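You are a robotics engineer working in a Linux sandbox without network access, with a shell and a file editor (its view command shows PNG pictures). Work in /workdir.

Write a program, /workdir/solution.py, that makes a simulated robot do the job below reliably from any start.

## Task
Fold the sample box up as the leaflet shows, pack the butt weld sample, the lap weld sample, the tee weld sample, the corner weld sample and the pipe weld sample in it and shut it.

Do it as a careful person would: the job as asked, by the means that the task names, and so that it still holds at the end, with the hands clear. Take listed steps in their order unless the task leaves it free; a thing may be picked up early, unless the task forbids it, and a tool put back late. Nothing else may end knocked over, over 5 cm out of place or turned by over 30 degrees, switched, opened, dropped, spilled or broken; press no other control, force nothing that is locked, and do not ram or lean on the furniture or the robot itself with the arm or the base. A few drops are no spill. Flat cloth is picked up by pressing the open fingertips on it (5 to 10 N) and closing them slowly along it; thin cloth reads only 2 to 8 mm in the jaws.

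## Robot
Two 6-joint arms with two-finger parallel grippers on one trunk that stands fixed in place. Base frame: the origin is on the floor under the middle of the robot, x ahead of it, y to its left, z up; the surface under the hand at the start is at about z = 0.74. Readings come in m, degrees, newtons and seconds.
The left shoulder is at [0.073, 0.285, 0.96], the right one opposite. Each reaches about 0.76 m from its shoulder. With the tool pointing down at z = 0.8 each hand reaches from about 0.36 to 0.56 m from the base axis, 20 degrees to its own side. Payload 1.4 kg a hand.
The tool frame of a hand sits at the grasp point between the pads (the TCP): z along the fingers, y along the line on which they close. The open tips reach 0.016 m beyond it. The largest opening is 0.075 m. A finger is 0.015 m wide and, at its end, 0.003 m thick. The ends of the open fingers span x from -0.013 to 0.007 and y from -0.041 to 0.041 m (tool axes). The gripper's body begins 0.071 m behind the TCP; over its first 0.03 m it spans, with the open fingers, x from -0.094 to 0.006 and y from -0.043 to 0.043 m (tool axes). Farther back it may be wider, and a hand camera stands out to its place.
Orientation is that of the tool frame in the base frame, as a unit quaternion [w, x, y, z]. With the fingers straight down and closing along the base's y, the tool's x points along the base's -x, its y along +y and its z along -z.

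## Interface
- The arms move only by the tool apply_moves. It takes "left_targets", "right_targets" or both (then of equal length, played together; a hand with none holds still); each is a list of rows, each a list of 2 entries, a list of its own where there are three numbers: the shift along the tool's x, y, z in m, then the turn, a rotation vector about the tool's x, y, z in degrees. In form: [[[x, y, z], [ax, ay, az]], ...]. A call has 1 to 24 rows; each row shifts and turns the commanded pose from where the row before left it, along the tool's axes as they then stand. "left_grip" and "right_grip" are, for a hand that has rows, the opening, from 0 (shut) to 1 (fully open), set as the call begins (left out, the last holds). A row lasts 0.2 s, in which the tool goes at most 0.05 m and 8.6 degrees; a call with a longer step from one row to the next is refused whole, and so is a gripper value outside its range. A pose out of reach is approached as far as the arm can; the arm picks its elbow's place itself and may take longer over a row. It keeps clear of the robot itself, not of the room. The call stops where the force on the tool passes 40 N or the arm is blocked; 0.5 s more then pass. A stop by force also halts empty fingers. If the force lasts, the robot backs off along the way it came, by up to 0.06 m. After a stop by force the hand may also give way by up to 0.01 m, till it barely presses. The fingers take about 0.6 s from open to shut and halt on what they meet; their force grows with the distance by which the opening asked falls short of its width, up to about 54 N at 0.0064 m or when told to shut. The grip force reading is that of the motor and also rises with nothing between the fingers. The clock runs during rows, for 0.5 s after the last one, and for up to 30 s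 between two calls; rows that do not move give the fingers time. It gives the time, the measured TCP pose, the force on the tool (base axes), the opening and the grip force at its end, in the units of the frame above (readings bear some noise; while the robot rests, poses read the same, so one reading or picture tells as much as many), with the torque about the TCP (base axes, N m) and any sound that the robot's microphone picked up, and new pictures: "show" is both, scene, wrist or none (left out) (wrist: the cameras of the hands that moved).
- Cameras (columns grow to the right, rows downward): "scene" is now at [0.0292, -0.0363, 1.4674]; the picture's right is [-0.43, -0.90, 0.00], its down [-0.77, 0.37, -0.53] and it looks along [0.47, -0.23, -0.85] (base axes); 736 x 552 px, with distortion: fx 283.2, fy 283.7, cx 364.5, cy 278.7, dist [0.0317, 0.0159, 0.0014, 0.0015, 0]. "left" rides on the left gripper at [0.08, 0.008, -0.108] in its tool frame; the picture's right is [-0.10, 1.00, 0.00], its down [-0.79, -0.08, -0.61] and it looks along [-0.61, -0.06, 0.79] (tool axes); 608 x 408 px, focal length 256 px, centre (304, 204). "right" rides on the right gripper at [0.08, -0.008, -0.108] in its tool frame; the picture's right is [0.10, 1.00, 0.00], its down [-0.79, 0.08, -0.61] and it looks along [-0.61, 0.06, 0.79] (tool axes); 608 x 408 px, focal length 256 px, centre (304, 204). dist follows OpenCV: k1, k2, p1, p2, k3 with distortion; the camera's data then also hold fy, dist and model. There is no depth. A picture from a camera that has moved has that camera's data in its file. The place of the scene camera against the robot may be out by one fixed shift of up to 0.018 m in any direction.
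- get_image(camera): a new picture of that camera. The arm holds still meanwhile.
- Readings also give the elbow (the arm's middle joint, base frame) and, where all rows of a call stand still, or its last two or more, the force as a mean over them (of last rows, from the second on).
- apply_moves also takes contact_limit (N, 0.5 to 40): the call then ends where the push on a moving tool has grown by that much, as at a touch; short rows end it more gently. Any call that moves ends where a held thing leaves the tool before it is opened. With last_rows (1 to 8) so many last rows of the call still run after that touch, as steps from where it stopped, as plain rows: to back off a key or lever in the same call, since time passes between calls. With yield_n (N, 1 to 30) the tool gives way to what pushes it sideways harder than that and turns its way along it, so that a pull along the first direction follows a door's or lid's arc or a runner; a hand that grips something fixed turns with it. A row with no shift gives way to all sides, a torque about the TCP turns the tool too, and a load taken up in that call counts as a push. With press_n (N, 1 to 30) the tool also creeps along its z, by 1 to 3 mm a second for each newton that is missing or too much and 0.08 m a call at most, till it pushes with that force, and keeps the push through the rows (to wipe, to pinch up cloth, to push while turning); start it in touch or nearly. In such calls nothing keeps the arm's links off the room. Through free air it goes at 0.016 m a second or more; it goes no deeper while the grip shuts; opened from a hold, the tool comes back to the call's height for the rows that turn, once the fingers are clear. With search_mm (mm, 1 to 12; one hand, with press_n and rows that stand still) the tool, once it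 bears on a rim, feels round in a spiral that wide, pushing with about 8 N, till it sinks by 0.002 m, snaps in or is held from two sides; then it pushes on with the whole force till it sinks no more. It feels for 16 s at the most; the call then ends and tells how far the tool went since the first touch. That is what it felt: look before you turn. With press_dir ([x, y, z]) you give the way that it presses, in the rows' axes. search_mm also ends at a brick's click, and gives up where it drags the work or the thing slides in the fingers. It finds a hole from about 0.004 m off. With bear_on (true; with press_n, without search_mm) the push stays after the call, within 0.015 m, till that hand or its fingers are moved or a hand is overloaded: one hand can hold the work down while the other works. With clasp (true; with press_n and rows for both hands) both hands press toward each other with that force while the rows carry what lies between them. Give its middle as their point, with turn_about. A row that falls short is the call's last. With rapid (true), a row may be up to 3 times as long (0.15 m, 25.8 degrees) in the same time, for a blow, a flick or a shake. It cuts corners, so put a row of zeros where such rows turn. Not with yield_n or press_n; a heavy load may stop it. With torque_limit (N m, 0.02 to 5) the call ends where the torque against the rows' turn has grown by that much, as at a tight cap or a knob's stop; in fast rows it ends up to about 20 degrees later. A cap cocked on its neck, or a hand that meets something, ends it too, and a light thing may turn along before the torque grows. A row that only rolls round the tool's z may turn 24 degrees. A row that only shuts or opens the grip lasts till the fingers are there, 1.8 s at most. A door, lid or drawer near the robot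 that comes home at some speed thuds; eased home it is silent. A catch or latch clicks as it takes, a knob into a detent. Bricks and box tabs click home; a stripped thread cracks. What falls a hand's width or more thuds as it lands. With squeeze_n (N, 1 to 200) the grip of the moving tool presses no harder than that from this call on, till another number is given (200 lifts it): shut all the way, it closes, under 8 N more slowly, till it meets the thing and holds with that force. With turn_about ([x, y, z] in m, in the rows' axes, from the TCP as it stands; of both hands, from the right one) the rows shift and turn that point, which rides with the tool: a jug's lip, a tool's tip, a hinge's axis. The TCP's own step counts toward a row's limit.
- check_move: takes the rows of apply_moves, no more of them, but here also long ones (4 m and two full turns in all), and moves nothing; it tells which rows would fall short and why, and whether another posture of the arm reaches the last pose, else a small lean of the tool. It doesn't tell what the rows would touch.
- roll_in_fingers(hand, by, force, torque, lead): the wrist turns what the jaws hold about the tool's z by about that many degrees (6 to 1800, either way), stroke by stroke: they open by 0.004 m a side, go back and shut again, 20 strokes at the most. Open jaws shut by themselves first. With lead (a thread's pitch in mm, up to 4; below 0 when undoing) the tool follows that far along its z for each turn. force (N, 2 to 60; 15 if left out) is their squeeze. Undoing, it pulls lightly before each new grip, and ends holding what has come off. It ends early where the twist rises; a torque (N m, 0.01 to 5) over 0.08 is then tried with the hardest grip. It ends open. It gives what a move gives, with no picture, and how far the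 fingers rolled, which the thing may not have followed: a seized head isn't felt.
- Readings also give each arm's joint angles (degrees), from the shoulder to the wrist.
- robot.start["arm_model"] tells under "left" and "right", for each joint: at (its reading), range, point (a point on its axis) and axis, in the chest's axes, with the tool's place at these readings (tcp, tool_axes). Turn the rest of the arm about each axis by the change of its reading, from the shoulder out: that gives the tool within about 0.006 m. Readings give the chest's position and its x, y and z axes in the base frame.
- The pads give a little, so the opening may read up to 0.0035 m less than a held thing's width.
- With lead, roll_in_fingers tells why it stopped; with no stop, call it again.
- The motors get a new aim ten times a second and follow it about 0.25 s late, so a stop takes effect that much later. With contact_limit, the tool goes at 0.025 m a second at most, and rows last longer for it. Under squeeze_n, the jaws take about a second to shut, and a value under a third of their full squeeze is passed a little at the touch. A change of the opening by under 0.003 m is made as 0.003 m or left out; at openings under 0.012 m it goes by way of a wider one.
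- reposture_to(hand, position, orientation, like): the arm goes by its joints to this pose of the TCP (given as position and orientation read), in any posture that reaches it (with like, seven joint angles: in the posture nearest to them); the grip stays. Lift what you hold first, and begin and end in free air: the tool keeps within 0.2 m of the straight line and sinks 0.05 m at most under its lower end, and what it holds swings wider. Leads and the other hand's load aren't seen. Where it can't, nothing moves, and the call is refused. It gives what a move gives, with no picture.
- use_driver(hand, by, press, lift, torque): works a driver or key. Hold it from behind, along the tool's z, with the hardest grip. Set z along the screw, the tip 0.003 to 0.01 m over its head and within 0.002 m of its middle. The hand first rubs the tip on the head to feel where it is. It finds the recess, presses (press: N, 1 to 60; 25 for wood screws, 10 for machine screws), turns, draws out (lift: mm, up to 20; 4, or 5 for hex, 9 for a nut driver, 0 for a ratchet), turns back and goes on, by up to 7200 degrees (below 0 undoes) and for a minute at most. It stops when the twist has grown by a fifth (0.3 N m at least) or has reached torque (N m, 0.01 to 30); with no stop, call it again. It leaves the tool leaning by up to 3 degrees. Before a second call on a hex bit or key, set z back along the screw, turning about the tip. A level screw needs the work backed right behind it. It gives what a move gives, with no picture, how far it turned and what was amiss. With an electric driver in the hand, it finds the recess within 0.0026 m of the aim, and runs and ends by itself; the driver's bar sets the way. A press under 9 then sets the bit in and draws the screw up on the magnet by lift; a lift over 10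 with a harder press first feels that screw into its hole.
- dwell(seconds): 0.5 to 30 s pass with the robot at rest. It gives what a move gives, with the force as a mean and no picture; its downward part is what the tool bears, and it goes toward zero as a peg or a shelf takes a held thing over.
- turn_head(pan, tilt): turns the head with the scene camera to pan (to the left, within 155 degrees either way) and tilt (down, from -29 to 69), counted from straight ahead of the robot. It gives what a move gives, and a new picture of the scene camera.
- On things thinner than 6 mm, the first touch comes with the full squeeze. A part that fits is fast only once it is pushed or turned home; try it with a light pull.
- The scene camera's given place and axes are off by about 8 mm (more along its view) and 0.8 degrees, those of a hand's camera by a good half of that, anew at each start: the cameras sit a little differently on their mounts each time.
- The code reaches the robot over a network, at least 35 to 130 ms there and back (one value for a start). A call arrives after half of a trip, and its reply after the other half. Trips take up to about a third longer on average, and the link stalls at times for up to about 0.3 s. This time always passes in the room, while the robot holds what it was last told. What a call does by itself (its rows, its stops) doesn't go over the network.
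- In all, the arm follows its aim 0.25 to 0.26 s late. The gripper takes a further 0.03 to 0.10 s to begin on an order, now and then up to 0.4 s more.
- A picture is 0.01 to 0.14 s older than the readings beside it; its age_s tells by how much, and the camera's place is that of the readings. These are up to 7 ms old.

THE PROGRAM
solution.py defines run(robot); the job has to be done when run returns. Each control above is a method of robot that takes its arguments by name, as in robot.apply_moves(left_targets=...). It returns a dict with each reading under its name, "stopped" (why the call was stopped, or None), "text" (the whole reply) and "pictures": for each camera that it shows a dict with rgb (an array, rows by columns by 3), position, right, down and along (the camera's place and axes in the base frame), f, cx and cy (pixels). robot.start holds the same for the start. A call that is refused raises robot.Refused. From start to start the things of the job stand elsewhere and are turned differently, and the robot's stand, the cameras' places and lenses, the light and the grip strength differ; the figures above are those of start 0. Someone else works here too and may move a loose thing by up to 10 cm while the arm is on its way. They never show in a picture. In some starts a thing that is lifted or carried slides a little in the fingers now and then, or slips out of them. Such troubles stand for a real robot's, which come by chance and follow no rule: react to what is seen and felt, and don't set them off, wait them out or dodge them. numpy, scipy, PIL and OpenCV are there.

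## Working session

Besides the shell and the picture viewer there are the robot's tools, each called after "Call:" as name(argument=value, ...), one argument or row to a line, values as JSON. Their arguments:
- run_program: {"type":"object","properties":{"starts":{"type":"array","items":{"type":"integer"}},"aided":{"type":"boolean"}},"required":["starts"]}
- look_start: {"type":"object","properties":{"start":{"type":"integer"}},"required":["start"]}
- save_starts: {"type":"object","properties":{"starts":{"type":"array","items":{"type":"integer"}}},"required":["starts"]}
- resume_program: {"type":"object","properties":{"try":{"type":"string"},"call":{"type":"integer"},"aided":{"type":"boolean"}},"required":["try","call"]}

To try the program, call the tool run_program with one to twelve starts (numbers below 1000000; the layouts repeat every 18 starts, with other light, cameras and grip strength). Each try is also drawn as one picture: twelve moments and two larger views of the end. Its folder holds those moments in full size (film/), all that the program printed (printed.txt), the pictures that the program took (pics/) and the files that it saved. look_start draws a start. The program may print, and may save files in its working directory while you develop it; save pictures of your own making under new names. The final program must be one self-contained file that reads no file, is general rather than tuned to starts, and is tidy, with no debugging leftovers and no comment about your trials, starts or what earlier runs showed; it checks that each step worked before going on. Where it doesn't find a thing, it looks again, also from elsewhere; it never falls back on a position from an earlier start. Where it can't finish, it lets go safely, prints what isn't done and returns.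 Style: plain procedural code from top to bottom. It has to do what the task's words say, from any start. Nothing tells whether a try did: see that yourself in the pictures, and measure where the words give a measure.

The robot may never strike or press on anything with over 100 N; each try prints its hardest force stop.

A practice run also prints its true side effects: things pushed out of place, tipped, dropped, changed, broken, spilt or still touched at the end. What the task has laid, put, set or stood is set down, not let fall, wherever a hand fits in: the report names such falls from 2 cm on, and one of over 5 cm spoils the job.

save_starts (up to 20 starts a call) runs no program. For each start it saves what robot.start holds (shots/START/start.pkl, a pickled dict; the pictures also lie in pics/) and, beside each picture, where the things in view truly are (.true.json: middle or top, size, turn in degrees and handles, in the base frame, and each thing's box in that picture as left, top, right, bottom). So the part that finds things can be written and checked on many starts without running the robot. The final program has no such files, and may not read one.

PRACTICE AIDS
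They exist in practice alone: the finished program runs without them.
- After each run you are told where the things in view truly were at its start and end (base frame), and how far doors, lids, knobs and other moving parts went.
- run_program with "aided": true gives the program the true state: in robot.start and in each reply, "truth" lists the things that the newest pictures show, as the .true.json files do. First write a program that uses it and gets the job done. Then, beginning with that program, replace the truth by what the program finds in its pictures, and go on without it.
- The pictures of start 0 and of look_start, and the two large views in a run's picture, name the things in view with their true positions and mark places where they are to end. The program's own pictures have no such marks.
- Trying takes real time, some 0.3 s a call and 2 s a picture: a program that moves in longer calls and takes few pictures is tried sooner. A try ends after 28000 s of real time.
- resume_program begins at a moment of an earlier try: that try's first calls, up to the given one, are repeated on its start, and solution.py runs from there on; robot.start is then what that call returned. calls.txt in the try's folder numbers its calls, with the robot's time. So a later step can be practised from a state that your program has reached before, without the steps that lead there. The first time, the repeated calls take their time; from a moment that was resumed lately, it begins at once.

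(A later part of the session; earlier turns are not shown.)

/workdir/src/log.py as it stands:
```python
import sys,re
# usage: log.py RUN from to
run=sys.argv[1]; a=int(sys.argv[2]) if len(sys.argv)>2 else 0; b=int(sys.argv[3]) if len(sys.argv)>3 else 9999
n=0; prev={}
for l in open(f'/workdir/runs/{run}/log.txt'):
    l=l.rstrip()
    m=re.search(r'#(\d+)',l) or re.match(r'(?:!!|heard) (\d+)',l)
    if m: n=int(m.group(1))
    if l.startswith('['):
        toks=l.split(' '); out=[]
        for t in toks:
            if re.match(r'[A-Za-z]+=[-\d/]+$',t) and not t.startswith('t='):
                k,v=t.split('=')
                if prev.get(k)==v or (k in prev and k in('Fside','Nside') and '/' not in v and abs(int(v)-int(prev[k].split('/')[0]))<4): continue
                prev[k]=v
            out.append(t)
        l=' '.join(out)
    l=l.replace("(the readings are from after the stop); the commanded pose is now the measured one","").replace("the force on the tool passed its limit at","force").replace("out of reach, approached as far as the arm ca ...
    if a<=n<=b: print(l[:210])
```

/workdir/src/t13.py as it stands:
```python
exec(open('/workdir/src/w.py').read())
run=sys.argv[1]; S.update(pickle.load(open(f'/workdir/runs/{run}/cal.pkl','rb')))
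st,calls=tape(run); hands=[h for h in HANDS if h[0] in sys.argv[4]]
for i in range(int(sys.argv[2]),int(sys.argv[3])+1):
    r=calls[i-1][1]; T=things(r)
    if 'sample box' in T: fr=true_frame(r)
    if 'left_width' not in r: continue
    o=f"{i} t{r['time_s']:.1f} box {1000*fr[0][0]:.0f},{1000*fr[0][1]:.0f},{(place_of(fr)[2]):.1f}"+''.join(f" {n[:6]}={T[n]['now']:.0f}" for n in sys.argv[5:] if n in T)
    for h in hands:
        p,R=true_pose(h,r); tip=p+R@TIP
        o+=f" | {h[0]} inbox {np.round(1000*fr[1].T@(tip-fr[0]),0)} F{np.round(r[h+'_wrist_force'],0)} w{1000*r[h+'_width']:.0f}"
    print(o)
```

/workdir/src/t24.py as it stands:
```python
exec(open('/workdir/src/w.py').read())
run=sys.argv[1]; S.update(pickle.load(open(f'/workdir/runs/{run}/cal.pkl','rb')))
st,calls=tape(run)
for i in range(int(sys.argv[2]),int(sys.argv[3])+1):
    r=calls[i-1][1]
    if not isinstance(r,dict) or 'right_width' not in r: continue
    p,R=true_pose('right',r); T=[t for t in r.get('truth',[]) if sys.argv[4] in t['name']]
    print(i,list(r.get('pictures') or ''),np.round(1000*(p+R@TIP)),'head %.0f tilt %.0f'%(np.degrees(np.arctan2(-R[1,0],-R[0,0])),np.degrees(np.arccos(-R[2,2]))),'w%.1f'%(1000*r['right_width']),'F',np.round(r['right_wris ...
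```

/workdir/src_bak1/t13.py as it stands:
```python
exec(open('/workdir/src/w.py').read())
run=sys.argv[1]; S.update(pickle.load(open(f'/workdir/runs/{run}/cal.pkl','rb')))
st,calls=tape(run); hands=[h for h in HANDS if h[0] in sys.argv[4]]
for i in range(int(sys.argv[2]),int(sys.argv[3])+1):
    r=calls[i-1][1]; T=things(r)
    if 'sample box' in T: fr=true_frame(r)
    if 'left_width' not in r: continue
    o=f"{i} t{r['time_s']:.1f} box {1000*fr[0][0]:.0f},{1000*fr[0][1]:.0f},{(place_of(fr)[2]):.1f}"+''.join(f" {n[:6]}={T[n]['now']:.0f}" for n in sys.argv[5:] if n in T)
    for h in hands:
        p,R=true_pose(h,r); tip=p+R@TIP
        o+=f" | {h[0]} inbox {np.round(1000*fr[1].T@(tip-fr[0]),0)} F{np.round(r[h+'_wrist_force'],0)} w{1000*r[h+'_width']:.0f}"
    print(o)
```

```bash
cd /workdir/src; python3 log.py 062_start2 | sed -n 48,66p; python3 log.py 062_start15 | grep -v BAD | sed -n 36,62p | cut -c1-170;  python3 log.py 062_start15 | grep BAD | head -5 | cut -c1-170
```

```text
[r ok 164/0.65] #293 t=739 box=(341,131,-2.5) err=(-1,2,-0.5)
  down #298 [0.392 0.095 0.743] 88 18
[r ok 165/0.61] #299 t=750 box=(342,130,-2.5) err=(-0,1,-0.5) Fside=87
  contents 3 None
  pick #305 corner(443,-548,5,y0,q0.58)~21 {'heading': 270.0, 'tilt': 45.0, 'width': 0.0276}
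[r ok 170/0.61] #307 t=775 box=(339,132,-2.2) err=(-3,3,-0.2)
  down #312 [0.286 0.101 0.743] 88 28
[r ok 160/0.57] #313 t=786 box=(342,130,-2.5) err=(0,1,-0.5)
  contents 4 None
pack a sample: the fingers are empty
[r ok 290/0.64] #346 t=885 box=(342,132,-2.0) err=(-0,3,0.0) Fside=92/89
[r ok 168/0.59] #347 t=890 box=(344,130,-2.6) err=(2,1,-0.6) Fside=91/89 Nside=86/89
  contents 4 None
  samples edge -0.576 tee(743,-466,3,y72,q0.85)~13
pack a sample: the fingers are empty
[r ok 287/0.63] #382 t=989 box=(342,132,-2.0) err=(0,3,0.0) Fside=92/89
[r ok 160/0.57] #383 t=994 box=(343,130,-2.5) err=(1,1,-0.5)
  contents 4 None
  samples edge -0.576 tee(743,-467,2,y72,q0.85)~12
[r ok 194/0.48] #263 t=659 box=(370,146,4.4) err=(-1,-5,0.4) backW=13 flap=-21/59
[r ok 161/0.40] #274 t=688 box=(362,146,-8.3) err=(1,-5,-0.3) backW=25 Fside=82/89
[r ok 165/0.40] #277 t=692 box=(371,148,3.6) err=(-0,-4,-0.4) Fside=84/89
fold the flap: the fingers missed the card
[r ok 226/0.49] #291 t=721 box=(372,147,3.7) err=(1,-5,-0.3) flap=57 Fside=85/89
[r ok 230/0.49] #301 t=742 box=(345,129,-1.9) err=(-0,-4,0.1) backW=24 Fside=84/89 Nside=93/89
  pick #306 pipe(352,-263,1,y0,q0.81)~14 {'heading': 10.0, 'tilt': 20.0, 'width': 0.0322}
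[r ok 123/0.45] #307 t=760 box=(342,127,-2.2) err=(-3,-6,-0.2)
  down #312 [0.392 0.149 0.743] 88 18
[r ok 217/0.50] #314 t=775 box=(347,128,-2.1) err=(2,-5,-0.1) backW=25
  contents 1 None
!! 320 stopped in row 5 (right hand): the held thing left the tool []
  pick #322 corner(481,-236,0,y6,q0.88)~11 {'heading': 6.0, 'tilt': 20.0, 'width': 0.0044}
[r ok 122/0.45] #323 t=801 box=(345,128,-2.6) err=(-0,-5,-0.6) Fside=88
  down #328 [0.298 0.155 0.743] 87 18
[r ok 126/0.43] #329 t=812 box=(348,129,-2.1) err=(3,-4,-0.1) Nside=88
  contents 2 None
!! 334 stopped in row 3 (right hand): force 40 N  []
  pick #335 tee(593,-197,0,y174,q0.84)~6 {'heading': 354.0, 'tilt': 20.0, 'width': 0.0352}
[r ok 124/0.48] #336 t=831 box=(345,129,-1.9) err=(0,-4,0.1)
  down #341 [0.392 0.094 0.743] 88 18
[r ok 128/0.44] #342 t=841 box=(347,128,-2.1) err=(2,-5,-0.1)
  contents 3 None
  pick #347 lap(484,-374,10,y30,q0.70)~8 {'heading': 390.0, 'tilt': 20.0, 'width': 0.0359}
pack a sample: the box is not where it was
  down #356 [ 0.484 -0.374  0.75 ] 390 20
pack a sample: the box is not where it was
[r BAD 30/0.12] #313 t=771 box=(342,127,-2.2) err=(-3,-6,-0.2)
[r BAD -40/-0.16] #348 t=860 box=(347,128,-2.1) err=(22,-197,15.9) flap=57/83 Fbe=79/82
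[r BAD -45/-0.11] #349 t=864 box=(347,128,-2.1) err=(23,-198,16.9) flap=57
[r BAD -28/-0.09] #350 t=868 box=(347,128,-2.1) err=(23,-198,16.9) Fbe=79
[r BAD -19/-0.05] #351 t=871 box=(347,128,-2.1) err=(23,-198,16.9)
```

```bash
cd /workdir/src; python3 t13.py 062_start15 340 349 lr "back wall" lid flap; python3 t24.py 062_start15 342 349 lap; sed -n 342,350p ../runs/062_start15/calls.txt | cut -c1-200; ls ../runs/062_start15 ../runs/062_start15/film
```

```text
340 t837.5 box 345,133,-2.0 back w=25 | l inbox [-81. 225. 194.] F[-1. -0. -0.] w26 | r inbox [ 50. -40.  10.] F[-2. -0.  2.] w16
341 t839.1 box 345,133,-2.0 back w=25 | l inbox [-81. 225. 194.] F[-1. -0.  1.] w26 | r inbox [ 51. -39.  82.] F[ 0.  1. -1.] w16
342 t841.1 box 345,133,-2.0 back w=25 lid=-1 | l inbox [-81. 225. 194.] F[0. 0. 0.] w26 | r inbox [ -4. -55. 132.] F[1. 1. 0.] w16
343 t846.4 box 345,133,-2.0 flap=59 | l inbox [-81. 225. 194.] F[-1.  0. -0.] w26 | r inbox [ 131. -514.   92.] F[1. 0. 1.] w75
344 t848.1 box 345,133,-2.0 flap=59 | l inbox [-81. 225. 194.] F[ 0. -0.  1.] w26 | r inbox [ 143. -505.   49.] F[-0. -0.  1.] w58
345 t851.1 box 345,133,-2.0 flap=59 | l inbox [-81. 225. 194.] F[-0.  0.  0.] w26 | r inbox [ 153. -501.   10.] F[-1.  0.  4.] w58
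346 t852.7 box 345,133,-2.0 flap=59 | l inbox [-81. 225. 194.] F[-0.  0. -0.] w26 | r inbox [ 155. -502.   11.] F[-0. -0.  1.] w36
347 t854.2 box 345,133,-2.0 flap=59 | l inbox [-81. 225. 194.] F[0. 0. 0.] w26 | r inbox [ 150. -501.   27.] F[ 0. -0. -3.] w36
348 t859.6 box 325,325,-18.0 lid=1 flap=83 | l inbox [-61.  17. 194.] F[0. 0. 1.] w26 | r inbox [  92. -237.  127.] F[-1. -2. -2.] w36
349 t863.9 box 324,326,-19.0 lid=-0 flap=59 | l inbox [-60.  16. 194.] F[-0.  0. -0.] w26 | r inbox [  51. -360.  163.] F[ 1.  0. -2.] w36
342 ['right'] [339.  78. 872.] head 92 tilt 23 w15.5 F [1. 1. 0.] [(array([ 495., -371.,  758.]), 0)]
343 ['right'] [ 458. -386.  832.] head 29 tilt 20 w75.1 F [1. 0. 1.] [(array([ 495., -371.,  758.]), 0), (array([ 338., -117.,  842.]), None)]
344 [] [ 470. -376.  789.] head 30 tilt 19 w58.1 F [-0. -0.  1.] [(array([ 495., -371.,  758.]), 0), (array([ 338., -117.,  842.]), None)]
345 [] [ 480. -374.  750.] head 30 tilt 20 w58.1 F [-1.  0.  4.] [(array([ 495., -371.,  758.]), 0), (array([ 338., -117.,  842.]), None)]
346 [] [ 482. -375.  751.] head 30 tilt 20 w35.9 F [-0. -0.  1.] [(array([ 495., -370.,  758.]), 0), (array([ 338., -117.,  842.]), None)]
347 [] [ 477. -373.  767.] head 30 tilt 19 w35.9 F [ 0. -0. -3.] [(array([ 489., -368.,  772.]), 2), (array([ 338., -117.,  842.]), None)]
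348 ['right'] [340.  71. 867.] head 91 tilt 21 w35.9 F [-1. -2. -2.] [(array([339.,  82., 872.]), 7), (array([251., 101., 850.]), None)]
349 ['right'] [254. -31. 903.] head -2 tilt 15 w35.9 F [ 1.  0. -2.] [(array([260., -25., 907.]), 6), (array([242.,  90., 843.]), None)]
342 841.1 s apply_moves
343 846.4 s apply_moves
344 848.1 s apply_moves
345 851.1 s apply_moves
346 852.7 s apply_moves
347 854.2 s apply_moves
348 859.6 s apply_moves
349 863.9 s apply_moves
350 868.2 s apply_moves
../runs/062_start15:
cal.pkl
calls.txt
film
film.png
log.txt
pics
printed.txt
solution.py
tape.pkl

../runs/062_start15/film:
00_0s.png
01_68s.png
02_120s.png
03_227s.png
04_439s.png
05_674s.png
06_796s.png
07_938s.png
08_1037s.png
09_1119s.png
10_1169s.png
11_1226s.png
```

```bash
cd /workdir/src; cat e_calibrate.py | sed -n 1,101p; sed -n '/^# Flat\|^def fold_wing/,$p' i_fold.py | tail -130
```

```text
# Poses from which each hand views the flat blank: the tip (mm from the blank's middle), the fingers' lean and the camera's side.
SURVEY = {
    "left": [((0, 40, 190), (0, 0), (-1, 0)), ((0, 130, 100), (0, 0), (-1, 0)), ((0, 0, 100), (0, 0), (-1, 0)),
             ((-30, -50, 100), (0, -0.3), (-1, 0)), ((100, 0, 60), (0.1, 0), (0, 1)), ((100, 0, 60), (0.6, 0), (0, 1)),
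             ((-60, 0, 60), (0, 0), (0, 1)), ((-70, 0, 60), (-0.5, -0.4), (0, 1)), ((0, 50, 60), (0, -0.6), (0, 1)),
             ((0, 50, 60), (0, -0.6), (-1, 0)), ((50, 100, 60), (0, 0), (-1, -0.6)), ((50, 0, 60), (0.6, 0), (-1, 0))],
    "right": [((0, -130, 190), (0, 0), (-1, 0)), ((0, -250, 100), (0, 0), (-1, 0)), ((0, -150, 100), (0, 0), (-1, 0)),
              ((-20, -50, 100), (0, 0.3), (-1, 0)), ((80, -200, 70), (0, 0), (0, -1)), ((100, -200, 70), (0.6, 0), (0, -1)),
              ((-50, -200, 70), (0, 0), (0, -1)), ((-50, -200, 70), (-0.3, 0.4), (0, -1)), ((0, -100, 70), (0, 0.6), (0, -1)),
              ((0, -60, 70), (0, 0.6), (-1, 0)), ((20, -220, 70), (0, 0), (-1, 0.2)), ((50, -200, 70), (0.6, 0), (-1, 0))]}


def match_blank(cam, first):
    """The marks of the flat blank in a picture whose camera's place is known only roughly, or None."""
    frame = search_table(cam, {}) if first else slide_to_fit(cam, S["frame"], {}, 0.018, 4)
    frame, _, _, match = refine(cam, frame, {}, [0.02, 0.02, 0.015, 4, 4, 4], [], (0.012, 0.008)[:2 * first] + (0.006, 0.004, 0.003, 0.002, 0.0015))
    strength, mean = agreement(cam, frame, {})
    return match if strength > 50 and mean > 0.4 else None


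def fingertip_pixels(hand, replies):
    """The open fingertips in the tool's frame, and where they show in the median of these pictures."""
    light = np.median([np.exp(r["pictures"][hand]["log"]) for r in replies], axis=0).astype(np.float32)
    cam = camera_on(hand, replies[0]["pictures"][hand], np.zeros(3), np.eye(3), ARM_USUAL)
    width = np.mean([r[hand + "_width"] for r in replies])
    tips = np.array([[0.005, side * (width / 2 + 0.0015), 0.016] for side in (-1, 1)])
    pixels = []
    for x, y in project(cam, tips).round().astype(int):
        patch = cv2.resize(light[y - 22:y + 32, x - 22:x + 22], None, fx=4, fy=4, interpolation=cv2.INTER_CUBIC)
        patch = cv2.GaussianBlur(patch, (0, 0), 2)
        labels = cv2.connectedComponents((patch < (np.median(patch[:20]) + np.percentile(patch[-30:], 15)) / 2).astype(np.uint8))[1]
        finger = labels == np.bincount(labels[-1][labels[-1] > 0], minlength=2).argmax()
        top = np.argmax(finger.sum(1) >= 8)
        pixels.append([x - 22.4 + np.nonzero(finger[top + 4:top + 16])[1].mean() / 4, y - 22.5 + top / 4])
    return tips, np.array(pixels)


def fit_arms(views, tips, guess):
    """Fit the errors of the arms that have views, and the blank's place, which the scene camera put at guess."""
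    spread = np.r_[0.01, 0.01, 0.6, np.tile(ARM_SPREAD, len(views))]

    def residuals(x):
        panels, parts = stance(frame_of(guess + x[:3]), {}), []
        for hand, errors in zip(views, ARM_USUAL + x[3:].reshape(-1, 21)):
            parts += [0.2 * softened(hand_camera(hand, r, errors), panels, match) for r, match in views[hand]]
            if hand in tips:
                cam = camera_on(hand, views[hand][0][0]["pictures"][hand], np.zeros(3), np.eye(3), errors)
                parts.append((project(cam, tips[hand][0]) - tips[hand][1]).ravel() / 0.5)
        return np.concatenate(parts)

    x = np.concatenate([place_of(S["frame"]) - guess] + [S["errors"][hand] - ARM_USUAL for hand in views])
    x = solve(residuals, x, spread, 1e-5)[0]
    S["errors"].update(zip(views, ARM_USUAL + x[3:].reshape(-1, 21)))
    S["frame"] = frame_of(guess + x[:3])


def scene_camera():
    """A picture of the scene camera, with its place corrected."""
    cam, (R, t) = prepare(ask("get_image", camera="scene")["pictures"]["scene"]), S["scene_fix"]
    return dict(cam, position=R @ cam["position"] + t, **{key: R @ cam[key] for key in ("right", "down", "along")})


def box_in_scene(cam, loose=1.0):
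    """The box's frame as the scene camera sees it, or None; loose scales how far the camera's height and tilt may be out."""
    frame = slide_to_fit(cam, search_table(cam, S["angles"]), S["angles"], 0.009, 2)
    frame = refine(cam, frame, S["angles"], [0.02, 0.02, 0.012 * loose, 0.8 * loose, 0.8 * loose, 2], [], (0.005, 0.003, 0.002))[0]
    return frame if agreement(cam, frame, S["angles"])[1] > 0.3 else None


def survey(hand, guess):
    """View the flat blank from many postures, fitting the arm's errors on the way. Gives the replies that showed it well."""
    views, S["frame"] = [], frame_of(guess)
    for tip, lean, side in SURVEY[hand]:
        R = axes([*lean, -1], [*side, 0])
        aim = np.array([0.32, min(guess[1], 0.16), TABLE]) + np.array(tip) / 1000 - R @ TIP, R
        r = go(**{hand: aim}, grips={hand: 1}, show="wrist", rest=3)
        prepare(r["pictures"][hand])
        match = match_blank(hand_camera(hand, r), not views)
        if match is not None:
            views.append((r, match))
            fit_arms({hand: views}, {}, guess)
    go(**{hand: [(aim[0] + 0.08 * UP, DOWN), PARK[hand]]})
    if len(views) < 8:
        raise RuntimeError("the blank was not seen well enough")
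    return [(r, best_matches(scan_marks(hand_camera(hand, r), S["frame"], {}, 0.003), 0.0015)) for r, _ in views]


def calibrate():
    """Use the flat blank as a gauge for both arms and all three cameras."""
    before = box_in_scene(scene_camera())
    if before is None:
        raise RuntimeError("the blank was not found")
    views = {hand: survey(hand, place_of(before)) for hand in HANDS}
    after = box_in_scene(scene_camera())
    if after is None or (abs(place_of(after) - place_of(before)) > [0.004, 0.004, 1]).any():
        raise RuntimeError("the blank moved while it was measured")
    fit_arms(views, {hand: fingertip_pixels(hand, [r for r, _ in views[hand]]) for hand in HANDS}, place_of(after))
    turn = S["frame"][1] @ after[1].T
    S["scene_fix"] = turn, S["frame"][0] - turn @ after[0]
def fold_wing(name):
    present_lid(WING_PLACES[name])
    first = max(angle(name), 10 if name == "far wing" else 50)
    p, R = wing_grip(name, angle(name))[0], wing_grip(name, first)[1]
    behind = p - 0.05 * S["frame"][1] @ folded("lid", S["angles"])[0][:, 1]
    go(right=[(behind + 0.05 * UP, wing_grip(name, first + 20)[1]), (behind, R)], grips={"right": 0.8}, rest=1)
    go(right=(p, R), step=0.02)
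    go(right=(p, R), grips={"right": 0.3}, rest=1)
    pinch("right", wing_grip(name, first), 40)
    go(right=[wing_grip(name, a) for a in np.linspace(first, 152, 12)[1:]], turn=8.3)
    ask("dwell", seconds=SET_TIME)
    go(right=[wing_grip(name, a) for a in np.linspace(152, 90, 5)[1:]], turn=8.3, rest=1)
    least = 60 if has_card("right") else 0
    go(right=wing_grip(name, 90), grips={"right": 0.3}, rest=3)
    go(right=wing_grip(name, 90, 0.06), rest=0)
    S["angles"][name] = 86
    look_at_lid(span(name, least, 100))


def flap_grip(bend, back=0):
    return on_panel("flap", {**S["angles"], "lid": angle("lid") - bend / 8, "flap": bend}, (0, -282), 62, 1, back, bend / 900)


def fold_flap():
    present_lid(FLAP_PLACE)
    first, top = angle("flap"), 108 + angle("flap") / 4
    p, R, _ = flap_grip(first, 0.07)
    go(right=[(p + 0.05 * UP, R), (p, R)], grips={"right": 0.7}, rest=0)
    go(right=flap_grip(first), step=0.02)
    pinch("right", flap_grip(first), 40)
    go(right=[flap_grip(a) for a in np.linspace(first, top, 10)[1:]], turn=8.3)
    ask("dwell", seconds=SET_TIME)
    go(right=[flap_grip(a) for a in np.linspace(top, 0.6 * top, 4)[1:]], turn=8.3, rest=1)
    go(right=flap_grip(0.6 * top), grips={"right": 0.4}, rest=2)
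    go(right=flap_grip(0.6 * top, 0.07), rest=0)
    S["angles"]["flap"] = 60
    look_at_lid(span("flap", -10, 90))


def release_box():
    carry(PACK_PLACE)
    go(left=holder(), rest=1)
    go(left=holder(), grips={"left": 0.35}, rest=2)
    go(left=holder(back=0.08), rest=0)
    park("left")
    look_at_lid()


def set_box_ready():
    see_to("set the box ready", release_box, lambda: not has_card("left") and not off_place(PACK_PLACE, 0.02, 9), "right", BACK_WALL)


def fold_box():
    for name, act in zip(SIDES, (fold_far_side, fold_near_side)):
        see_to(f"fold the {name}", act, lambda: angle(name) >= 76, "left", span(name, 0, 100), tries=16)
    for name in EARS:
        see_to(f"fold the {name}", lambda: fold_ear(name), lambda: angle(name) >= 74, "left", span(name, -10, 100))
    go(right=raised("right", 0.8), rest=0)
    park("right")
    see_to("raise the front wall", raise_front_wall, lambda: angle("front wall") >= 28, "left", span("front wall", 0, 70))
    S["clicks"] = 0
    see_to("lock the front wall", lock_front_wall, lambda: S["clicks"] >= 2, "left", FRONT_STATES, tries=6)
    S["angles"].update(LOCKED)
    see_to("raise the back wall", raise_back_wall, lambda: angle("back wall") >= 17, "right", BACK_WALL)
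    for name in WING_PLACES:
        see_to(f"fold the {name}", lambda: fold_wing(name), lambda: angle(name) >= 74, "right", BACK_WALL, span(name, 0, 100))
    see_to("fold the flap", fold_flap, lambda: angle("flap") >= 48, "right", BACK_WALL, span("flap", -10, 90))
    set_box_ready()
```

```bash
cd /workdir/src; sed -n '1,/^def fold_wing/p' i_fold.py | sed -n '1,60p;215,345p'
```

```text
# Where the box is to stand (x, y, yaw) so that the arms reach well.
FLAT_PLACE, NEAR_PLACE, WORK_PLACE = (0.303, 0.14, 0), (0.361, 0.145, 0), (0.335, 0.135, 0)
TIP_PLACE, ROLL_PLACE = (0.335, 0.15, 0), (0.355, 0.135, 0)
WING_PLACES = {"far wing": (0.358, 0.14, -8), "near wing": (0.372, 0.165, 4)}
FLAP_PLACE, PACK_PLACE = (0.374, 0.14, 4), (0.34, 0.125, 0)
EARS = ("far back ear", "near back ear", "far front ear", "near front ear")
BACK_WALL = span("back wall", 0, 45)
SET_TIME = 4


def angle(name):
    return S["angles"].get(name, 0)


def on_panel(name, angles, point, heading, camera, back=0, moment=0):
    """An aim that has the panel between the jaws: the tip at a point of the flat blank (mm), the fingers along heading."""
    R, t = folded(name, angles)
    Z = np.array([cd(heading), sd(heading), 0])
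    tip = np.r_[np.array(point) / 1000, CARD / 2] - back * Z
    p, tool, wrench = at(R @ tip + t, R @ Z, R @ np.cross(UP, Z) * camera)
    return p, tool, wrench + np.r_[0, 0, 0, S["frame"][1] @ R @ np.cross(crease(name)[1], UP) * moment]


def has_card(hand):
    return 0.0004 < S["last"][hand + "_width"] < 0.008


def pinch(hand, aim, squeeze):
    if not 0.0004 < shut(hand, aim, squeeze) < 0.012:
        raise RuntimeError("the fingers missed the card")


def side_lean(name, tilt):
    return 0 if name == "far side" else 0.75 * max(0, tilt - 20)


def straddle(name, inside, tilt, width, press=0, z=CARD, outer=0):
    """The inner fingertip on the base, inside (m) from the crease; the outer finger beyond the side's edge."""
    hinge, out = crease(name)
    Z, X, lean = out * sd(tilt) - UP * cd(tilt), np.array([0, 1.0, 0]), side_lean(name, tilt)
    Z, X = Z * cd(lean) - X * sd(lean), X * cd(lean) + Z * sd(lean)
    side = -np.sign(axes(Z, X)[:, 1] @ out)
    p, R, wrench = at(hinge * [1, 1, 0] - out * inside + UP * z, Z, X, [0, 0, -press], np.array([-0.002, side * (width / 2 + 0.001), 0.016]))
    return p, R, wrench + np.r_[-outer * UP, np.cross(R @ [-0.002, -side * width / 2, 0.016], -outer * UP)]


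def side_grip(name, hand, bend, lean=0, back=0, moment=0):
    m, h = (1 if name == "far side" else -1), (1 if hand == "left" else -1)
    return on_panel(name, {name: bend}, (104 * m, 0), 90 + 90 * m + lean * m * h, -m * h, back, moment)


def lever_side(name):
    """Clamp the side's edge against a fingertip that bears on the base, and rock the hand to bend the side up.
    Tells whether the side came up so far that the hand now holds it by its faces."""
    def stance_of(bend):
        return min(0.025, 0.069 - 0.0535 * cd(bend)), 0.0535 * sd(bend)

    def width(tilt):
    p, R, _ = on_panel("near side", {"near side": bend}, (-110, -8), 30, -1, back)
    return p, R, np.r_[-press * UP, 0, 0, 0]


# The inner wall's way over the ears: its bend, the finger's place on it (mm), the hand's tilt and its push (N).
ROLL = ((25, 96, 35, (0, -2, -1)), (50, 95, 20, (0, -2, -2.5)), (75, 93, 5, (0, -1, -4)), (100, 91, 0, (0, 0, -4)),
        (120, 91, 0, (0, 1, -4)), (140, 91, 0, (0, 2, -4)), (160, 93, 0, (0, 3, -3)))
FRONT_STATES = [{"front wall": front, "wall top": 0.55 * fold, "inner wall": 0.45 * fold} for front in range(10, 76, 4) for fold in (0, 35, 70, 105)]
ROLLED, LOCKED = {"front wall": 89, "wall top": 70, "inner wall": 108}, {"front wall": 89, "wall top": 80, "inner wall": 100}
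FRONT_STATES += [ROLLED, LOCKED, {**ROLLED, "inner wall": 90}]


def roll_front_wall():
    """Hold the near side; push the front wall up, roll the inner wall over the ears and press its tabs home."""
    bring_to(ROLL_PLACE, 0.015)
    p, R = near_grip(angle("near side"))[0], near_grip(88)[1]
    go(right=[raised("right"), (p - 0.07 * R[:, 2], R)], left=[raised("left"), astride((190, 120), 45, 0.05)], grips={"right": 0.5, "left": 0.67}, rest=0)
    go(right=(p, R), step=0.02)
    pinch("right", near_grip(91, 0, 1), 60)
    go(right=near_grip(91, 0, 6))
    first = angle("front wall") - 7
    go(left=[astride((190, 55), 45, 0.05), on_inner_wall(first, 0, 96, 45, 0)], rest=0)
    go(left=[on_inner_wall(a, 0, 96, 45, 1) for a in np.linspace(first + 8, 86, 6)], step=0.015)
    for fold, reach, tilt, push in ROLL:
        go(left=on_inner_wall(88, fold, reach, tilt, push), step=0.006, turn=4)
    go(left=astride((50, 11), -8, 0.05, (0, 3, 0)), step=0.005, turn=3)
    go(left=astride((62, 11), -8, 0.016), grips={"left": 0}, squeeze_n=60, step=0.01, rest=7)
    go(left=astride((66, 13), 0, 0.009), step=0.005, turn=3)
    go(left=astride((66, 13), 0, 0.009), grips={"left": 0.14}, rest=3)
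    press_tabs()
    go(right=near_grip(91, 0, 1), rest=0)
    go(right=near_grip(90), grips={"right": 0.4}, rest=2)
    go(right=near_grip(90, 0.08), rest=0)
    park("right")
    look_at_front()


def press_tabs():
    """Grip the double wall lightly and slide down it till both tabs click into their slots; then lift the hand off."""
    for squeeze in (18, 24, 14):
        go(left=astride((70, 28), 0, 0), step=0.005, rest=1)
        go(left=astride((70, 28), 0, 0), grips={"left": 0}, squeeze_n=squeeze, rest=6)
        doubled = 0.0055 < S["last"]["left_width"] < 0.014
        for height in (22, 12):
            if doubled and S["clicks"] < 2:
                go(left=astride((70, height), 0, 0, -21 * UP), step=0.003)
        go(left=true_pose("left"))
        go(left=S["aim"]["left"], grips={"left": 0.16}, rest=3)
        if S["clicks"] >= 2 or not doubled:
            break
    go(left=S["aim"]["left"], grips={"left": 0.4})
    go(left=astride((70, 100), 0, 0), step=0.02, rest=0)


def look_at_front():
    go(left=astride((70, 105), 0, 0), grips={"left": 0.5}, show="wrist")
    if S["clicks"] >= 2:
        S["angles"].update(LOCKED)
        look("left")
    else:
        look("left", FRONT_STATES)


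def seat_tabs():
    go(left=[raised("left"), astride((55, 100), 0, 0.03)], grips={"left": 0.4}, rest=0)
    go(left=astride((55, 28), 0, 0.03), step=0.02)
    press_tabs()
    look_at_front()


def is_rolled():
    return angle("wall top") + angle("inner wall") > 145


def lock_front_wall():
    if is_rolled():
        seat_tabs()
    else:
        S["clicks"] = 0
        roll_front_wall()


def holder(bend=89, back=0, press=0):
    p, R, _ = on_panel("near side", {"near side": bend}, (-112, 15), -32, 1, back)
    return p, R, np.r_[-press * UP, 0, 0, 0]


def take_hold():
    """Grip the near side with the left hand, unless it does so already."""
    if not has_card("left"):
        bring_to((0.355, 0.135, 0), 0.055, 18)
        go(left=[raised("left"), holder(back=0.07)], grips={"left": 0.5}, rest=0)
        go(left=holder(), step=0.02)
        pinch("left", holder(), 60)


def carry(place, press=6):
    take_hold()
    S["frame"] = frame_of(place)
    go(left=holder(), step=0.015, rest=1)
    go(left=holder(press=press))


def look_at_lid(*choices):
    overlook("right", BACK_WALL, *choices)


def raise_back_wall():
    park("right")
    carry((0.335, 0.145, 0), 0)
    tip_box(holder(), "back wall", 68)
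    go(left=holder(), grips={"left": 0.2}, rest=3)
    pinch("left", holder(), 60)
    carry(WING_PLACES["far wing"])
    S["angles"]["back wall"] = 25
    look_at_lid()


def present_lid(place):
    """Hold the box at this place, with room for a finger under its lid."""
    for _ in range(3):
        if angle("back wall") < 14:
            raise_back_wall()
        if off_place(place, 0.008, 4) or not has_card("left"):
            carry(place)
            look_at_lid()
        if angle("back wall") >= 14:
            return
    raise RuntimeError("the lid lies too low")
```

```bash
cd /workdir/src; python3 log.py 062_start8 | grep -n -E "backW|shut|set the" | cut -c1-170 | head -30; for s in 0 1 2 4 6 10 13 14 15 27 35; do echo -n "$s: "; grep -o "backW=[0-9/]*" ../runs/062_start$s/log.txt | uniq | head -14 | sed 's/backW=//' | tr '\n' ' '; echo; done
```

```text
36:[r ok 244/0.59] #262 t=654 box=(359,140,-7.7) err=(-9,-1,0.3) backW=15/8 lid=0/6 Fside=79/89
37:[r ok 244/0.61] #273 t=682 box=(359,138,-7.7) err=(-10,-0,0.3) backW=19/11 Fside=77/88 Fbe=77/84
38:[r ok 151/0.46] #283 t=709 box=(360,140,-7.9) err=(-9,1,-0.9) backW=17/13 lid=0/5 Fside=86/88 Fwing=83/86 Fbe=77 Nside=88/90
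39:[r ok 211/0.54] #286 t=716 box=(371,161,3.6) err=(-8,-0,-0.4) backW=18/13 Fside=83/88
40:[r ok 206/0.51] #296 t=746 box=(372,162,4.2) err=(-9,-0,0.2) backW=17/12 lid=0/6 flap=0/-10 Fside=84/88 Nwing=87
42:[r ok 185/0.45] #308 t=776 box=(372,136,4.1) err=(-9,-2,0.1) backW=11/5 lid=0/7 flap=59 Fside=82/88 Nside=92
43:[r ok 212/0.44] #315 t=789 box=(344,122,-1.2) err=(-10,-0,-0.2) backW=11/6 lid=0/6 Fside=81/88 Nside=94/90
76:[r ok 189/0.43] #399 t=998 box=(345,123,-1.1) err=(-8,-0,0.9) backW=7 lid=5 flap=54/58 Nside=93/88
77:[r BAD 26/0.12] #421 t=1055 box=(345,123,-1.1) err=(-10,-89,-0.1) backW=88/18 lid=92/49 flap=86/58 Fwing=83 Nside=93/89 Nwing=87/84
79:[r ok 64/0.33] #423 t=1065 box=(341,131,-4.0) err=(-14,-81,-3.0) backW=60/18 lid=0/49 flap=58 Fside=85/88 Nside=94/89
83:shut the lid: the box is not where it was
87:shut the lid: the box is not where it was
91:shut the lid: the box is not where it was
92:Stopped: could not shut the lid.
93:Not done: shutting the box (5 samples are in).
0: 20 17/20 21 17 10 12 14 12 13 12 13 12 13 46/49 
1: 21 22 23 17 18 15/18 82 83 47/51 50 47/51 49 
2: 24 23 22 16 17 18 17 18 17 18 16/19 89 
4: 25/12 12 26 25 24 19 18 20 21 22 88 94/88 
6: 26 28 26 24 17 18 17 88 
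10: 27 26 24 17 20 19 50 43/49 49 47/51 46/51 47/51 
13: 21 20 21 20 21 15 16 15 85 48/51 50 53 51 87/85 
14: 27 21 22 23 90 
15: 21 13 25 24 25 
27: 26 25 26 20 21 16/22 50 44/49 47/50 48 89 
35: 27 24 18 20 21 20 21 20 21 20 88 
```

```bash
cd /workdir/src; python3 log.py 062_start4 | tail -14 | cut -c1-200; for s in 2 6 14 27 35; do python3 log.py 062_start$s | tail -4 | cut -c1-200; done; cat v1.py; cd ../dev;  python3 tp.py 062_start4 389r 390r 391r 389s
```

```text
[r ok 162/0.37] #364 t=962 box=(335,123,-3.6) err=(-6,-2,-0.6) Fside=83/89 Nside=68/89
  contents 5 None
[r ok 162/0.38] #367 t=973 box=(335,124,-3.6) err=(-6,-1,-0.6) backW=22 Fside=84/89
[r BAD 98/0.28] #389 t=1031 box=(335,124,-3.6) err=(-7,-7,-0.6) backW=88 lid=92/95 flap=86 Fbe=79/90 Nside=68/90 Nbe=81/90
[r BAD 66/0.19] #390 t=1037 box=(335,124,-3.6) err=(-7,-7,-0.6)
[r BAD 58/0.20] #391 t=1041 box=(335,124,-3.6) err=(-7,-7,-0.6)
shut the lid: the box is not where it was
[r BAD 78/0.23] #396 t=1051 box=(335,124,-3.6) err=(-7,-7,-0.6) Fside=84/90 Fwing=88
[r BAD 65/0.25] #397 t=1056 box=(335,124,-3.6) err=(-7,-7,-0.6)
[r BAD 62/0.21] #398 t=1060 box=(335,124,-3.6) err=(-7,-7,-0.6)
shut the lid: the box is not where it was
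[r BAD 83/0.25] #403 t=1070 box=(335,124,-3.6) err=(-7,-7,-0.6)
[r ok 85/0.33] #404 t=1076 box=(350,115,-2.8) err=(8,-16,0.2) backW=94/88 lid=87/95 Fside=86/90 Nside=74/90
The box is folded, packed and shut.
pack a sample: the fingers are empty
[r ok 287/0.63] #943 t=2723 box=(342,131,-2.0) err=(-0,2,-0.0) backW=16/19
[r ok 125/0.46] #965 t=2780 box=(342,135,-0.6) err=(0,3,1.4) backW=89 lid=87 flap=86/90 Fbe=80/89 Nbe=80/89
Not done: packing the samples (4 samples are in).
  contents 5 None
[r ok 192/0.44] #361 t=883 box=(341,129,-2.2) err=(4,5,-0.2) backW=17 flap=56/60 Fside=85/89
[r ok 110/0.35] #383 t=940 box=(341,127,-0.7) err=(4,3,1.3) backW=88 lid=94 flap=86 Fwing=97/88 Fbe=81/90 Nbe=80/90
The box is folded, packed and shut.
  contents 5 None
[r ok 199/0.49] #410 t=1033 box=(333,127,-4.8) err=(-3,-2,-0.8) backW=23 flap=58 Fside=86/89 Nside=93/89
[r ok 117/0.39] #432 t=1094 box=(331,123,-4.0) err=(-5,-6,0.0) backW=90 lid=91/94 flap=86 Fside=95/89 Fbe=82/90 Nside=93/90 Nbe=83/90
The box is folded, packed and shut.
[r ok 151/0.50] #369 t=946 box=(343,130,-2.2) err=(-1,-1,-0.2) top=80/85 innerW=100/94 backW=47/50 lid=48/45 flap=66/61 Fside=85/89
[r ok 152/0.49] #370 t=950 box=(343,130,-2.0) err=(-1,-1,-0.0) backW=48 lid=47 Fside=84/89
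[r ok 114/0.37] #391 t=1004 box=(342,126,-2.5) err=(-2,-4,-0.5) top=80/86 backW=89 lid=91/95 flap=86/84 Fside=93/89 Fbe=81/90 Nbe=83/90
The box is folded, packed and shut.
pack a sample: index 546 is out of bounds for axis 1 with size 540
[r ok 175/0.42] #589 t=1545 box=(344,127,-3.0) err=(1,-1,-1.0) backW=20 Nside=91/89
[r ok 95/0.32] #611 t=1601 box=(344,126,-2.6) err=(1,-1,-0.6) backW=88 lid=95 flap=86 Fbe=81/90 Nside=93/90 Nbe=82/90
Not done: packing the samples (4 samples are in).
exec(open('/workdir/src/w.py').read())
ims=[]
for arg in sys.argv[1:]:
    if 'start' in arg:
        run=arg; ts=truth_states(run); S.update(pickle.load(open(f'/workdir/runs/{run}/cal.pkl','rb'))); continue
    r,fr,ang=ts[int(arg[:-1])]; k={'l':'left','r':'right','s':'scene'}[arg[-1]]
    cam=camera(r,k); 
    f=slide_to_fit(cam,fr,ang,0.012,2); f=refine(cam,f,ang,[0.005,0.005,0.002,0.7,0.7,2],[],(0.003,0.002,0.0012))[0]
    ims.append(draw(cam,f,ang,1.0,arg))
sheet(ims,2 if len(ims)<=4 else 3,'/workdir/v/a.png',1 if len(ims)<=4 else 0.9)
```

```bash
cd /workdir/src; python3 v1.py 062_start4 389r 390r 391r 062_start35 611r
```

```text
(no output)
```

View /workdir/v/a.png

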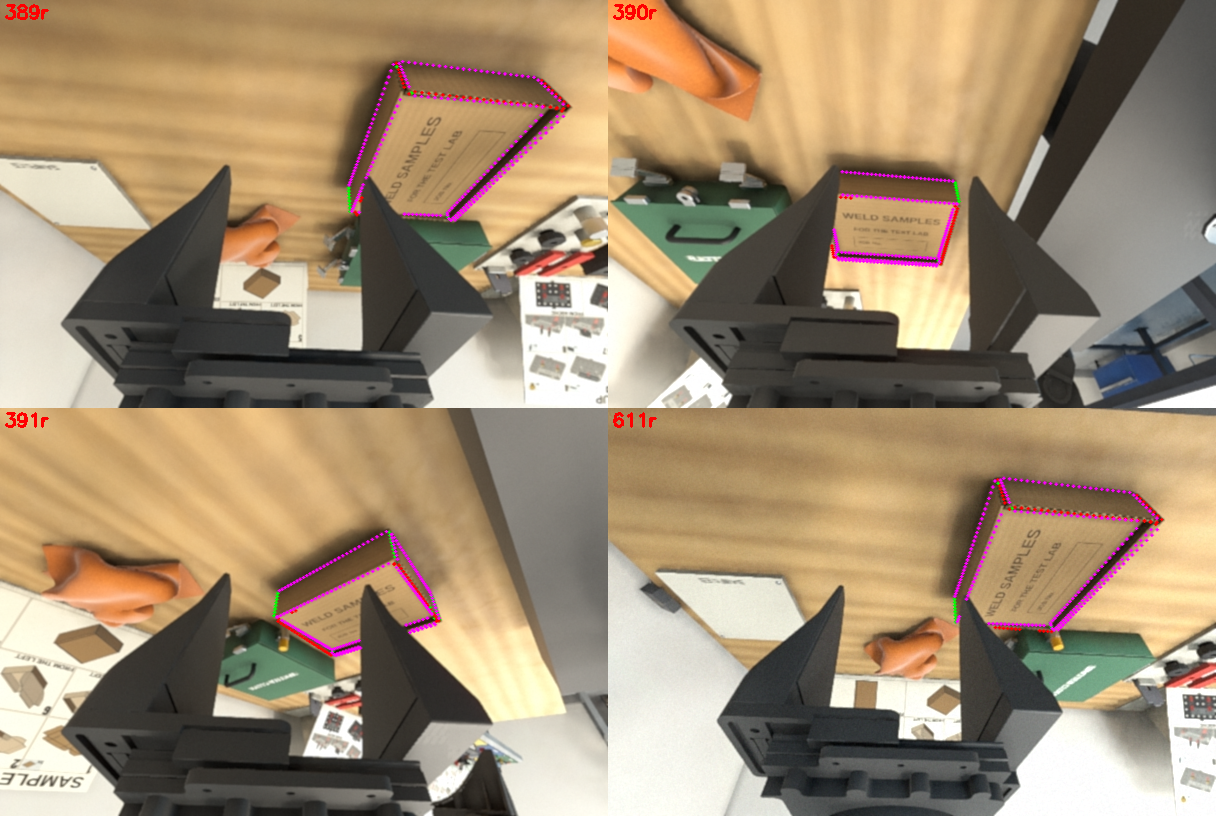

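```bash
cd /workdir/src; python3 t13.py 062_start2 957 965 lr "back wall" lid flap | cut -d' ' -f1,5-; python3 t24.py 062_start2 313 342 tee
```

```text
957 back w=87 lid=88 flap=91 | l inbox [-4. 66. 59.] F[1. 0. 0.] w0 | r inbox [  3. -47.  42.] F[ 0. -1.  6.] w73
958 back w=87 lid=88 flap=90 | l inbox [-2. 86. 63.] F[-1. -2. -1.] w0 | r inbox [  3. -47.  43.] F[ 0. -1.  1.] w73
959 back w=87 lid=88 flap=90 | l inbox [-3. 53. 82.] F[1. 1. 0.] w0 | r inbox [  2. -46.  44.] F[-0. -1.  0.] w72
960 back w=87 lid=89 flap=90 | l inbox [-5. 54. 64.] F[-3.  9. 18.] w0 | r inbox [  1. -46.  44.] F[-0.  0.  0.] w72
961 back w=87 lid=89 flap=90 | l inbox [-6. 53. 64.] F[-4.  8. 17.] w0 | r inbox [  0. -46.  44.] F[-1. -1. -0.] w72
962 back w=87 lid=89 flap=90 | l inbox [ 0. 52. 97.] F[-0.  1. -1.] w0 | r inbox [  2. -73.  89.] F[ 2.  1. -1.] w72
963 lid=89 flap=90 | l inbox [-81. 226. 190.] F[ 0.  0. -1.] w0 | r inbox [ -56. -462.  190.] F[ 0.  0. -1.] w72
964 lid=89 flap=90 | l inbox [-83. 228. 191.] F[ 0.  0. -2.] w0 | r inbox [ -57. -465.  191.] F[-0.  0. -1.] w72
965 back w=87 lid=89 flap=90 | l inbox [-83. 228. 192.] F[-1. -1. -0.] w0 | r inbox [ -87. -161.  166.] F[-1. -2. -0.] w72
313 ['right'] [339.  79. 876.] head 91 tilt 23 w38.1 F [-1. -2. -1.] [(array([ 752., -475.,  752.]), 0)]
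314 [] [ 696. -455.  810.] head -14 tilt 44 w75.0 F [ 0. -0.  0.] [(array([ 752., -475.,  752.]), 0)]
315 ['right'] [ 700. -456.  813.] head -14 tilt 45 w75.0 F [ 1. -0.  1.] [(array([ 752., -475.,  752.]), 0)]
316 [] [ 743. -467.  791.] head -108 tilt 57 w0.0 F [-2.  1.  2.] [(array([ 752., -475.,  752.]), 0)]
317 [] [ 743. -466.  753.] head -108 tilt 56 w0.0 F [-3.  1.  2.] [(array([ 752., -475.,  752.]), 0)]
318 [] [ 660. -441.  738.] head -108 tilt 54 w0.0 F [ 5. -2.  1.] [(array([ 752., -475.,  752.]), 0)]
319 [] [ 652. -436.  855.] head -107 tilt 57 w0.0 F [ 2. -1. -1.] [(array([ 752., -475.,  752.]), 0)]
320 ['right'] [ 625. -431.  818.] head -14 tilt 46 w75.0 F [-3. -0. -1.] [(array([ 752., -475.,  752.]), 0)]
321 ['right'] [ 684. -440.  827.] head -24 tilt 45 w75.0 F [-4.  0.  0.] [(array([ 752., -475.,  752.]), 0)]
322 [] [ 748. -463.  794.] head -108 tilt 57 w0.0 F [-3.  1.  1.] [(array([ 752., -475.,  752.]), 0)]
323 [] [ 746. -463.  756.] head -108 tilt 56 w0.0 F [-4.  0.  2.] [(array([ 752., -475.,  752.]), 0)]
324 [] [ 660. -439.  738.] head -108 tilt 53 w0.0 F [ 2. -0.  2.] [(array([ 752., -475.,  752.]), 0)]
325 [] [ 654. -435.  856.] head -107 tilt 57 w0.0 F [ 2.  0. -0.] [(array([ 752., -475.,  752.]), 0)]
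326 ['right'] [ 627. -428.  819.] head -14 tilt 45 w74.4 F [-3. -0. -1.] [(array([ 752., -475.,  752.]), 0)]
327 [] [ 750. -467.  799.] head -108 tilt 56 w0.0 F [-3.  1.  0.] [(array([ 752., -475.,  752.]), 0)]
328 [] [ 749. -466.  765.] head -108 tilt 56 w0.0 F [-2.  0.  1.] [(array([ 752., -475.,  752.]), 0)]
329 [] [ 659. -439.  738.] head -107 tilt 52 w0.0 F [ 2. -1.  0.] [(array([ 752., -475.,  752.]), 0)]
330 [] [ 657. -436.  861.] head -108 tilt 57 w0.0 F [ 2. -1. -1.] [(array([ 752., -475.,  752.]), 0)]
331 ['right'] [ 629. -432.  826.] head -14 tilt 46 w75.0 F [-3. -0. -1.] [(array([ 752., -475.,  752.]), 0)]
332 [] [ 742. -454.  797.] head -107 tilt 57 w0.0 F [-3.  2.  1.] [(array([ 752., -475.,  752.]), 0)]
333 [] [ 742. -454.  759.] head -107 tilt 56 w0.0 F [-3.  1.  1.] [(array([ 752., -475.,  752.]), 0)]
334 [] [ 657. -430.  739.] head -107 tilt 53 w0.0 F [ 5. -1.  1.] [(array([ 752., -475.,  752.]), 0)]
335 [] [ 650. -425.  860.] head -106 tilt 57 w0.0 F [ 2. -0. -0.] [(array([ 752., -475.,  752.]), 0)]
336 [] [ 650. -426.  787.] head -14 tilt 46 w73.5 F [-2.  1.  1.] [(array([ 752., -475.,  752.]), 0)]
337 [] [ 673. -432.  756.] head -13 tilt 46 w73.5 F [-0. -1.  1.] [(array([ 752., -475.,  752.]), 0)]
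338 [] [ 673. -433.  757.] head -13 tilt 46 w0.0 F [ 1. -1. -1.] [(array([ 752., -475.,  752.]), 0)]
339 [] [ 670. -432.  773.] head -13 tilt 45 w0.0 F [-0. -0. -1.] [(array([ 752., -475.,  752.]), 0)]
340 [] [ 671. -428.  772.] head -12 tilt 45 w21.9 F [-2.  1.  0.] [(array([ 752., -475.,  752.]), 0)]
341 [] [ 640. -418.  825.] head -12 tilt 45 w21.9 F [ 1. -1. -1.] [(array([ 752., -475.,  752.]), 0)]
342 [] [ 277. -331.  934.] head 1 tilt 2 w21.9 F [ 0. -0.  1.] [(array([ 752., -475.,  752.]), 0)]
```

```bash
cd /workdir/src; python3 log.py 062_start0 | grep -E "pick|sample|down|!!" | cut -c1-200 | tail -32; python3 log.py 062_start35 | grep -E "pick|sample|down|!!" | cut -c1-200 | head -32
```

```text
  pick #288 pipe(521,-520,10,y0,q0.74)~3 {'heading': 340.0, 'tilt': 20.0, 'width': 0.033}
  down #295 [0.395 0.15  0.743] 87 20
!! 302 stopped in row 3 (right hand): the held thing left the tool []
  pick #303 corner(607,-417,0,y144,q0.80)~10 {'heading': 324.0, 'tilt': 20.0, 'width': 0.0272}
  down #310 [0.293 0.155 0.743] 88 18
  pick #316 tee(301,-443,0,y36,q0.90)~5 {'heading': 36.0, 'tilt': 20.0, 'width': 0.035}
  down #323 [0.392 0.093 0.743] 88 18
  pick #330 lap(327,-568,0,y60,q0.98)~1 {'heading': 240.0, 'tilt': 20.0, 'width': 0.0358}
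  down #337 [0.294 0.098 0.743] 88 18
pack a sample: the fingers are empty
  samples edge -0.675 butt(714,-476,0,y48,q0.89)~12
pack a sample: the fingers are empty
  samples edge -0.675 butt(714,-476,0,y48,q0.88)~12
pack a sample: the fingers are empty
  samples edge -0.675 butt(730,-469,1,y54,q0.86)~13
pack a sample: the fingers are empty
  samples edge -0.675 butt(739,-463,3,y48,q0.83)~14
pack a sample: the fingers are empty
  samples edge -0.675 butt(736,-461,1,y42,q0.83)~13
pack a sample: the fingers are empty
  samples edge -0.675 butt(735,-461,2,y42,q0.85)~14
pack a sample: the fingers are empty
  samples edge -0.675 butt(742,-457,3,y42,q0.82)~14
pack a sample: the fingers are empty
  samples edge -0.675 butt(744,-456,3,y36,q0.81)~15
pack a sample: the fingers are empty
  samples edge -0.675 butt(743,-455,3,y36,q0.81)~15
pack a sample: the fingers are empty
  samples edge -0.675 butt(740,-449,1,y24,q0.81)~12
  pick #588 butt(726,-453,1,y24,q0.84)~18 {'heading': 354.0, 'tilt': 45.0, 'width': 0.0277}
  down #595 [0.343 0.124 0.743] 87 28
Not done: shutting the box (5 samples are in).
  samples edge -0.429 pipe(626,-204,0,y0,q0.78)~7 corner(324,-208,0,y18,q0.76)~8 lap(454,-206,8,y150,q0.74)~9 tee(723,-302,0,y24,q0.73)~9 butt(448,-402,10,y138,q0.54)~7
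  pick #40 corner(326,-209,0,y18,q0.89)~7 {'heading': 18.0, 'tilt': 20.0, 'width': 0.0273}
  down #45 [ 0.336 -0.255  0.74 ] 368 20
  pick #50 lap(456,-202,8,y150,q0.85)~6 {'heading': 330.0, 'tilt': 20.0, 'width': 0.0374}
  down #55 [ 0.462 -0.225  0.75 ] 370 20
!! 236 stopped in row 4 (left hand): force 40 N  []
!! 237 stopped in row 3 (left hand): force 48 N  []
!! 238 stopped in row 1 (left hand): force 47 N  []
  pick #306 pipe(627,-205,1,y0,q0.78)~4 {'heading': 10.0, 'tilt': 20.0, 'width': 0.0324}
  down #312 [0.395 0.153 0.743] 87 22
  pick #318 lap(459,-226,10,y6,q0.84)~1 {'heading': 6.0, 'tilt': 20.0, 'width': 0.0357}
  down #324 [0.298 0.156 0.743] 87 18
  pick #330 corner(335,-258,0,y6,q0.87)~6 {'heading': 6.0, 'tilt': 20.0, 'width': 0.0273}
  down #336 [0.394 0.094 0.743] 87 18
  pick #343 tee(721,-310,0,y24,q0.83)~7 {'heading': 24.0, 'tilt': 45.0, 'width': 0.035}
  down #350 [0.295 0.097 0.743] 87 28
pack a sample: the fingers are empty
  samples edge -0.429 lap(435,-419,8,y90,q0.59)~but19
pack a sample: the fingers are empty
pack a sample: index 544 is out of bounds for axis 1 with size 540
pack a sample: index 546 is out of bounds for axis 1 with size 540
pack a sample: index 546 is out of bounds for axis 1 with size 540
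pack a sample: index 548 is out of bounds for axis 1 with size 540
pack a sample: index 547 is out of bounds for axis 1 with size 540
pack a sample: index 547 is out of bounds for axis 1 with size 540
pack a sample: index 547 is out of bounds for axis 1 with size 540
pack a sample: index 547 is out of bounds for axis 1 with size 540
pack a sample: index 546 is out of bounds for axis 1 with size 540
pack a sample: index 546 is out of bounds for axis 1 with size 540
  samples edge -0.429 corner(472,-427,1,y168,q0.53)~but8
pack a sample: the fingers are empty
pack a sample: index 546 is out of bounds for axis 1 with size 540
```

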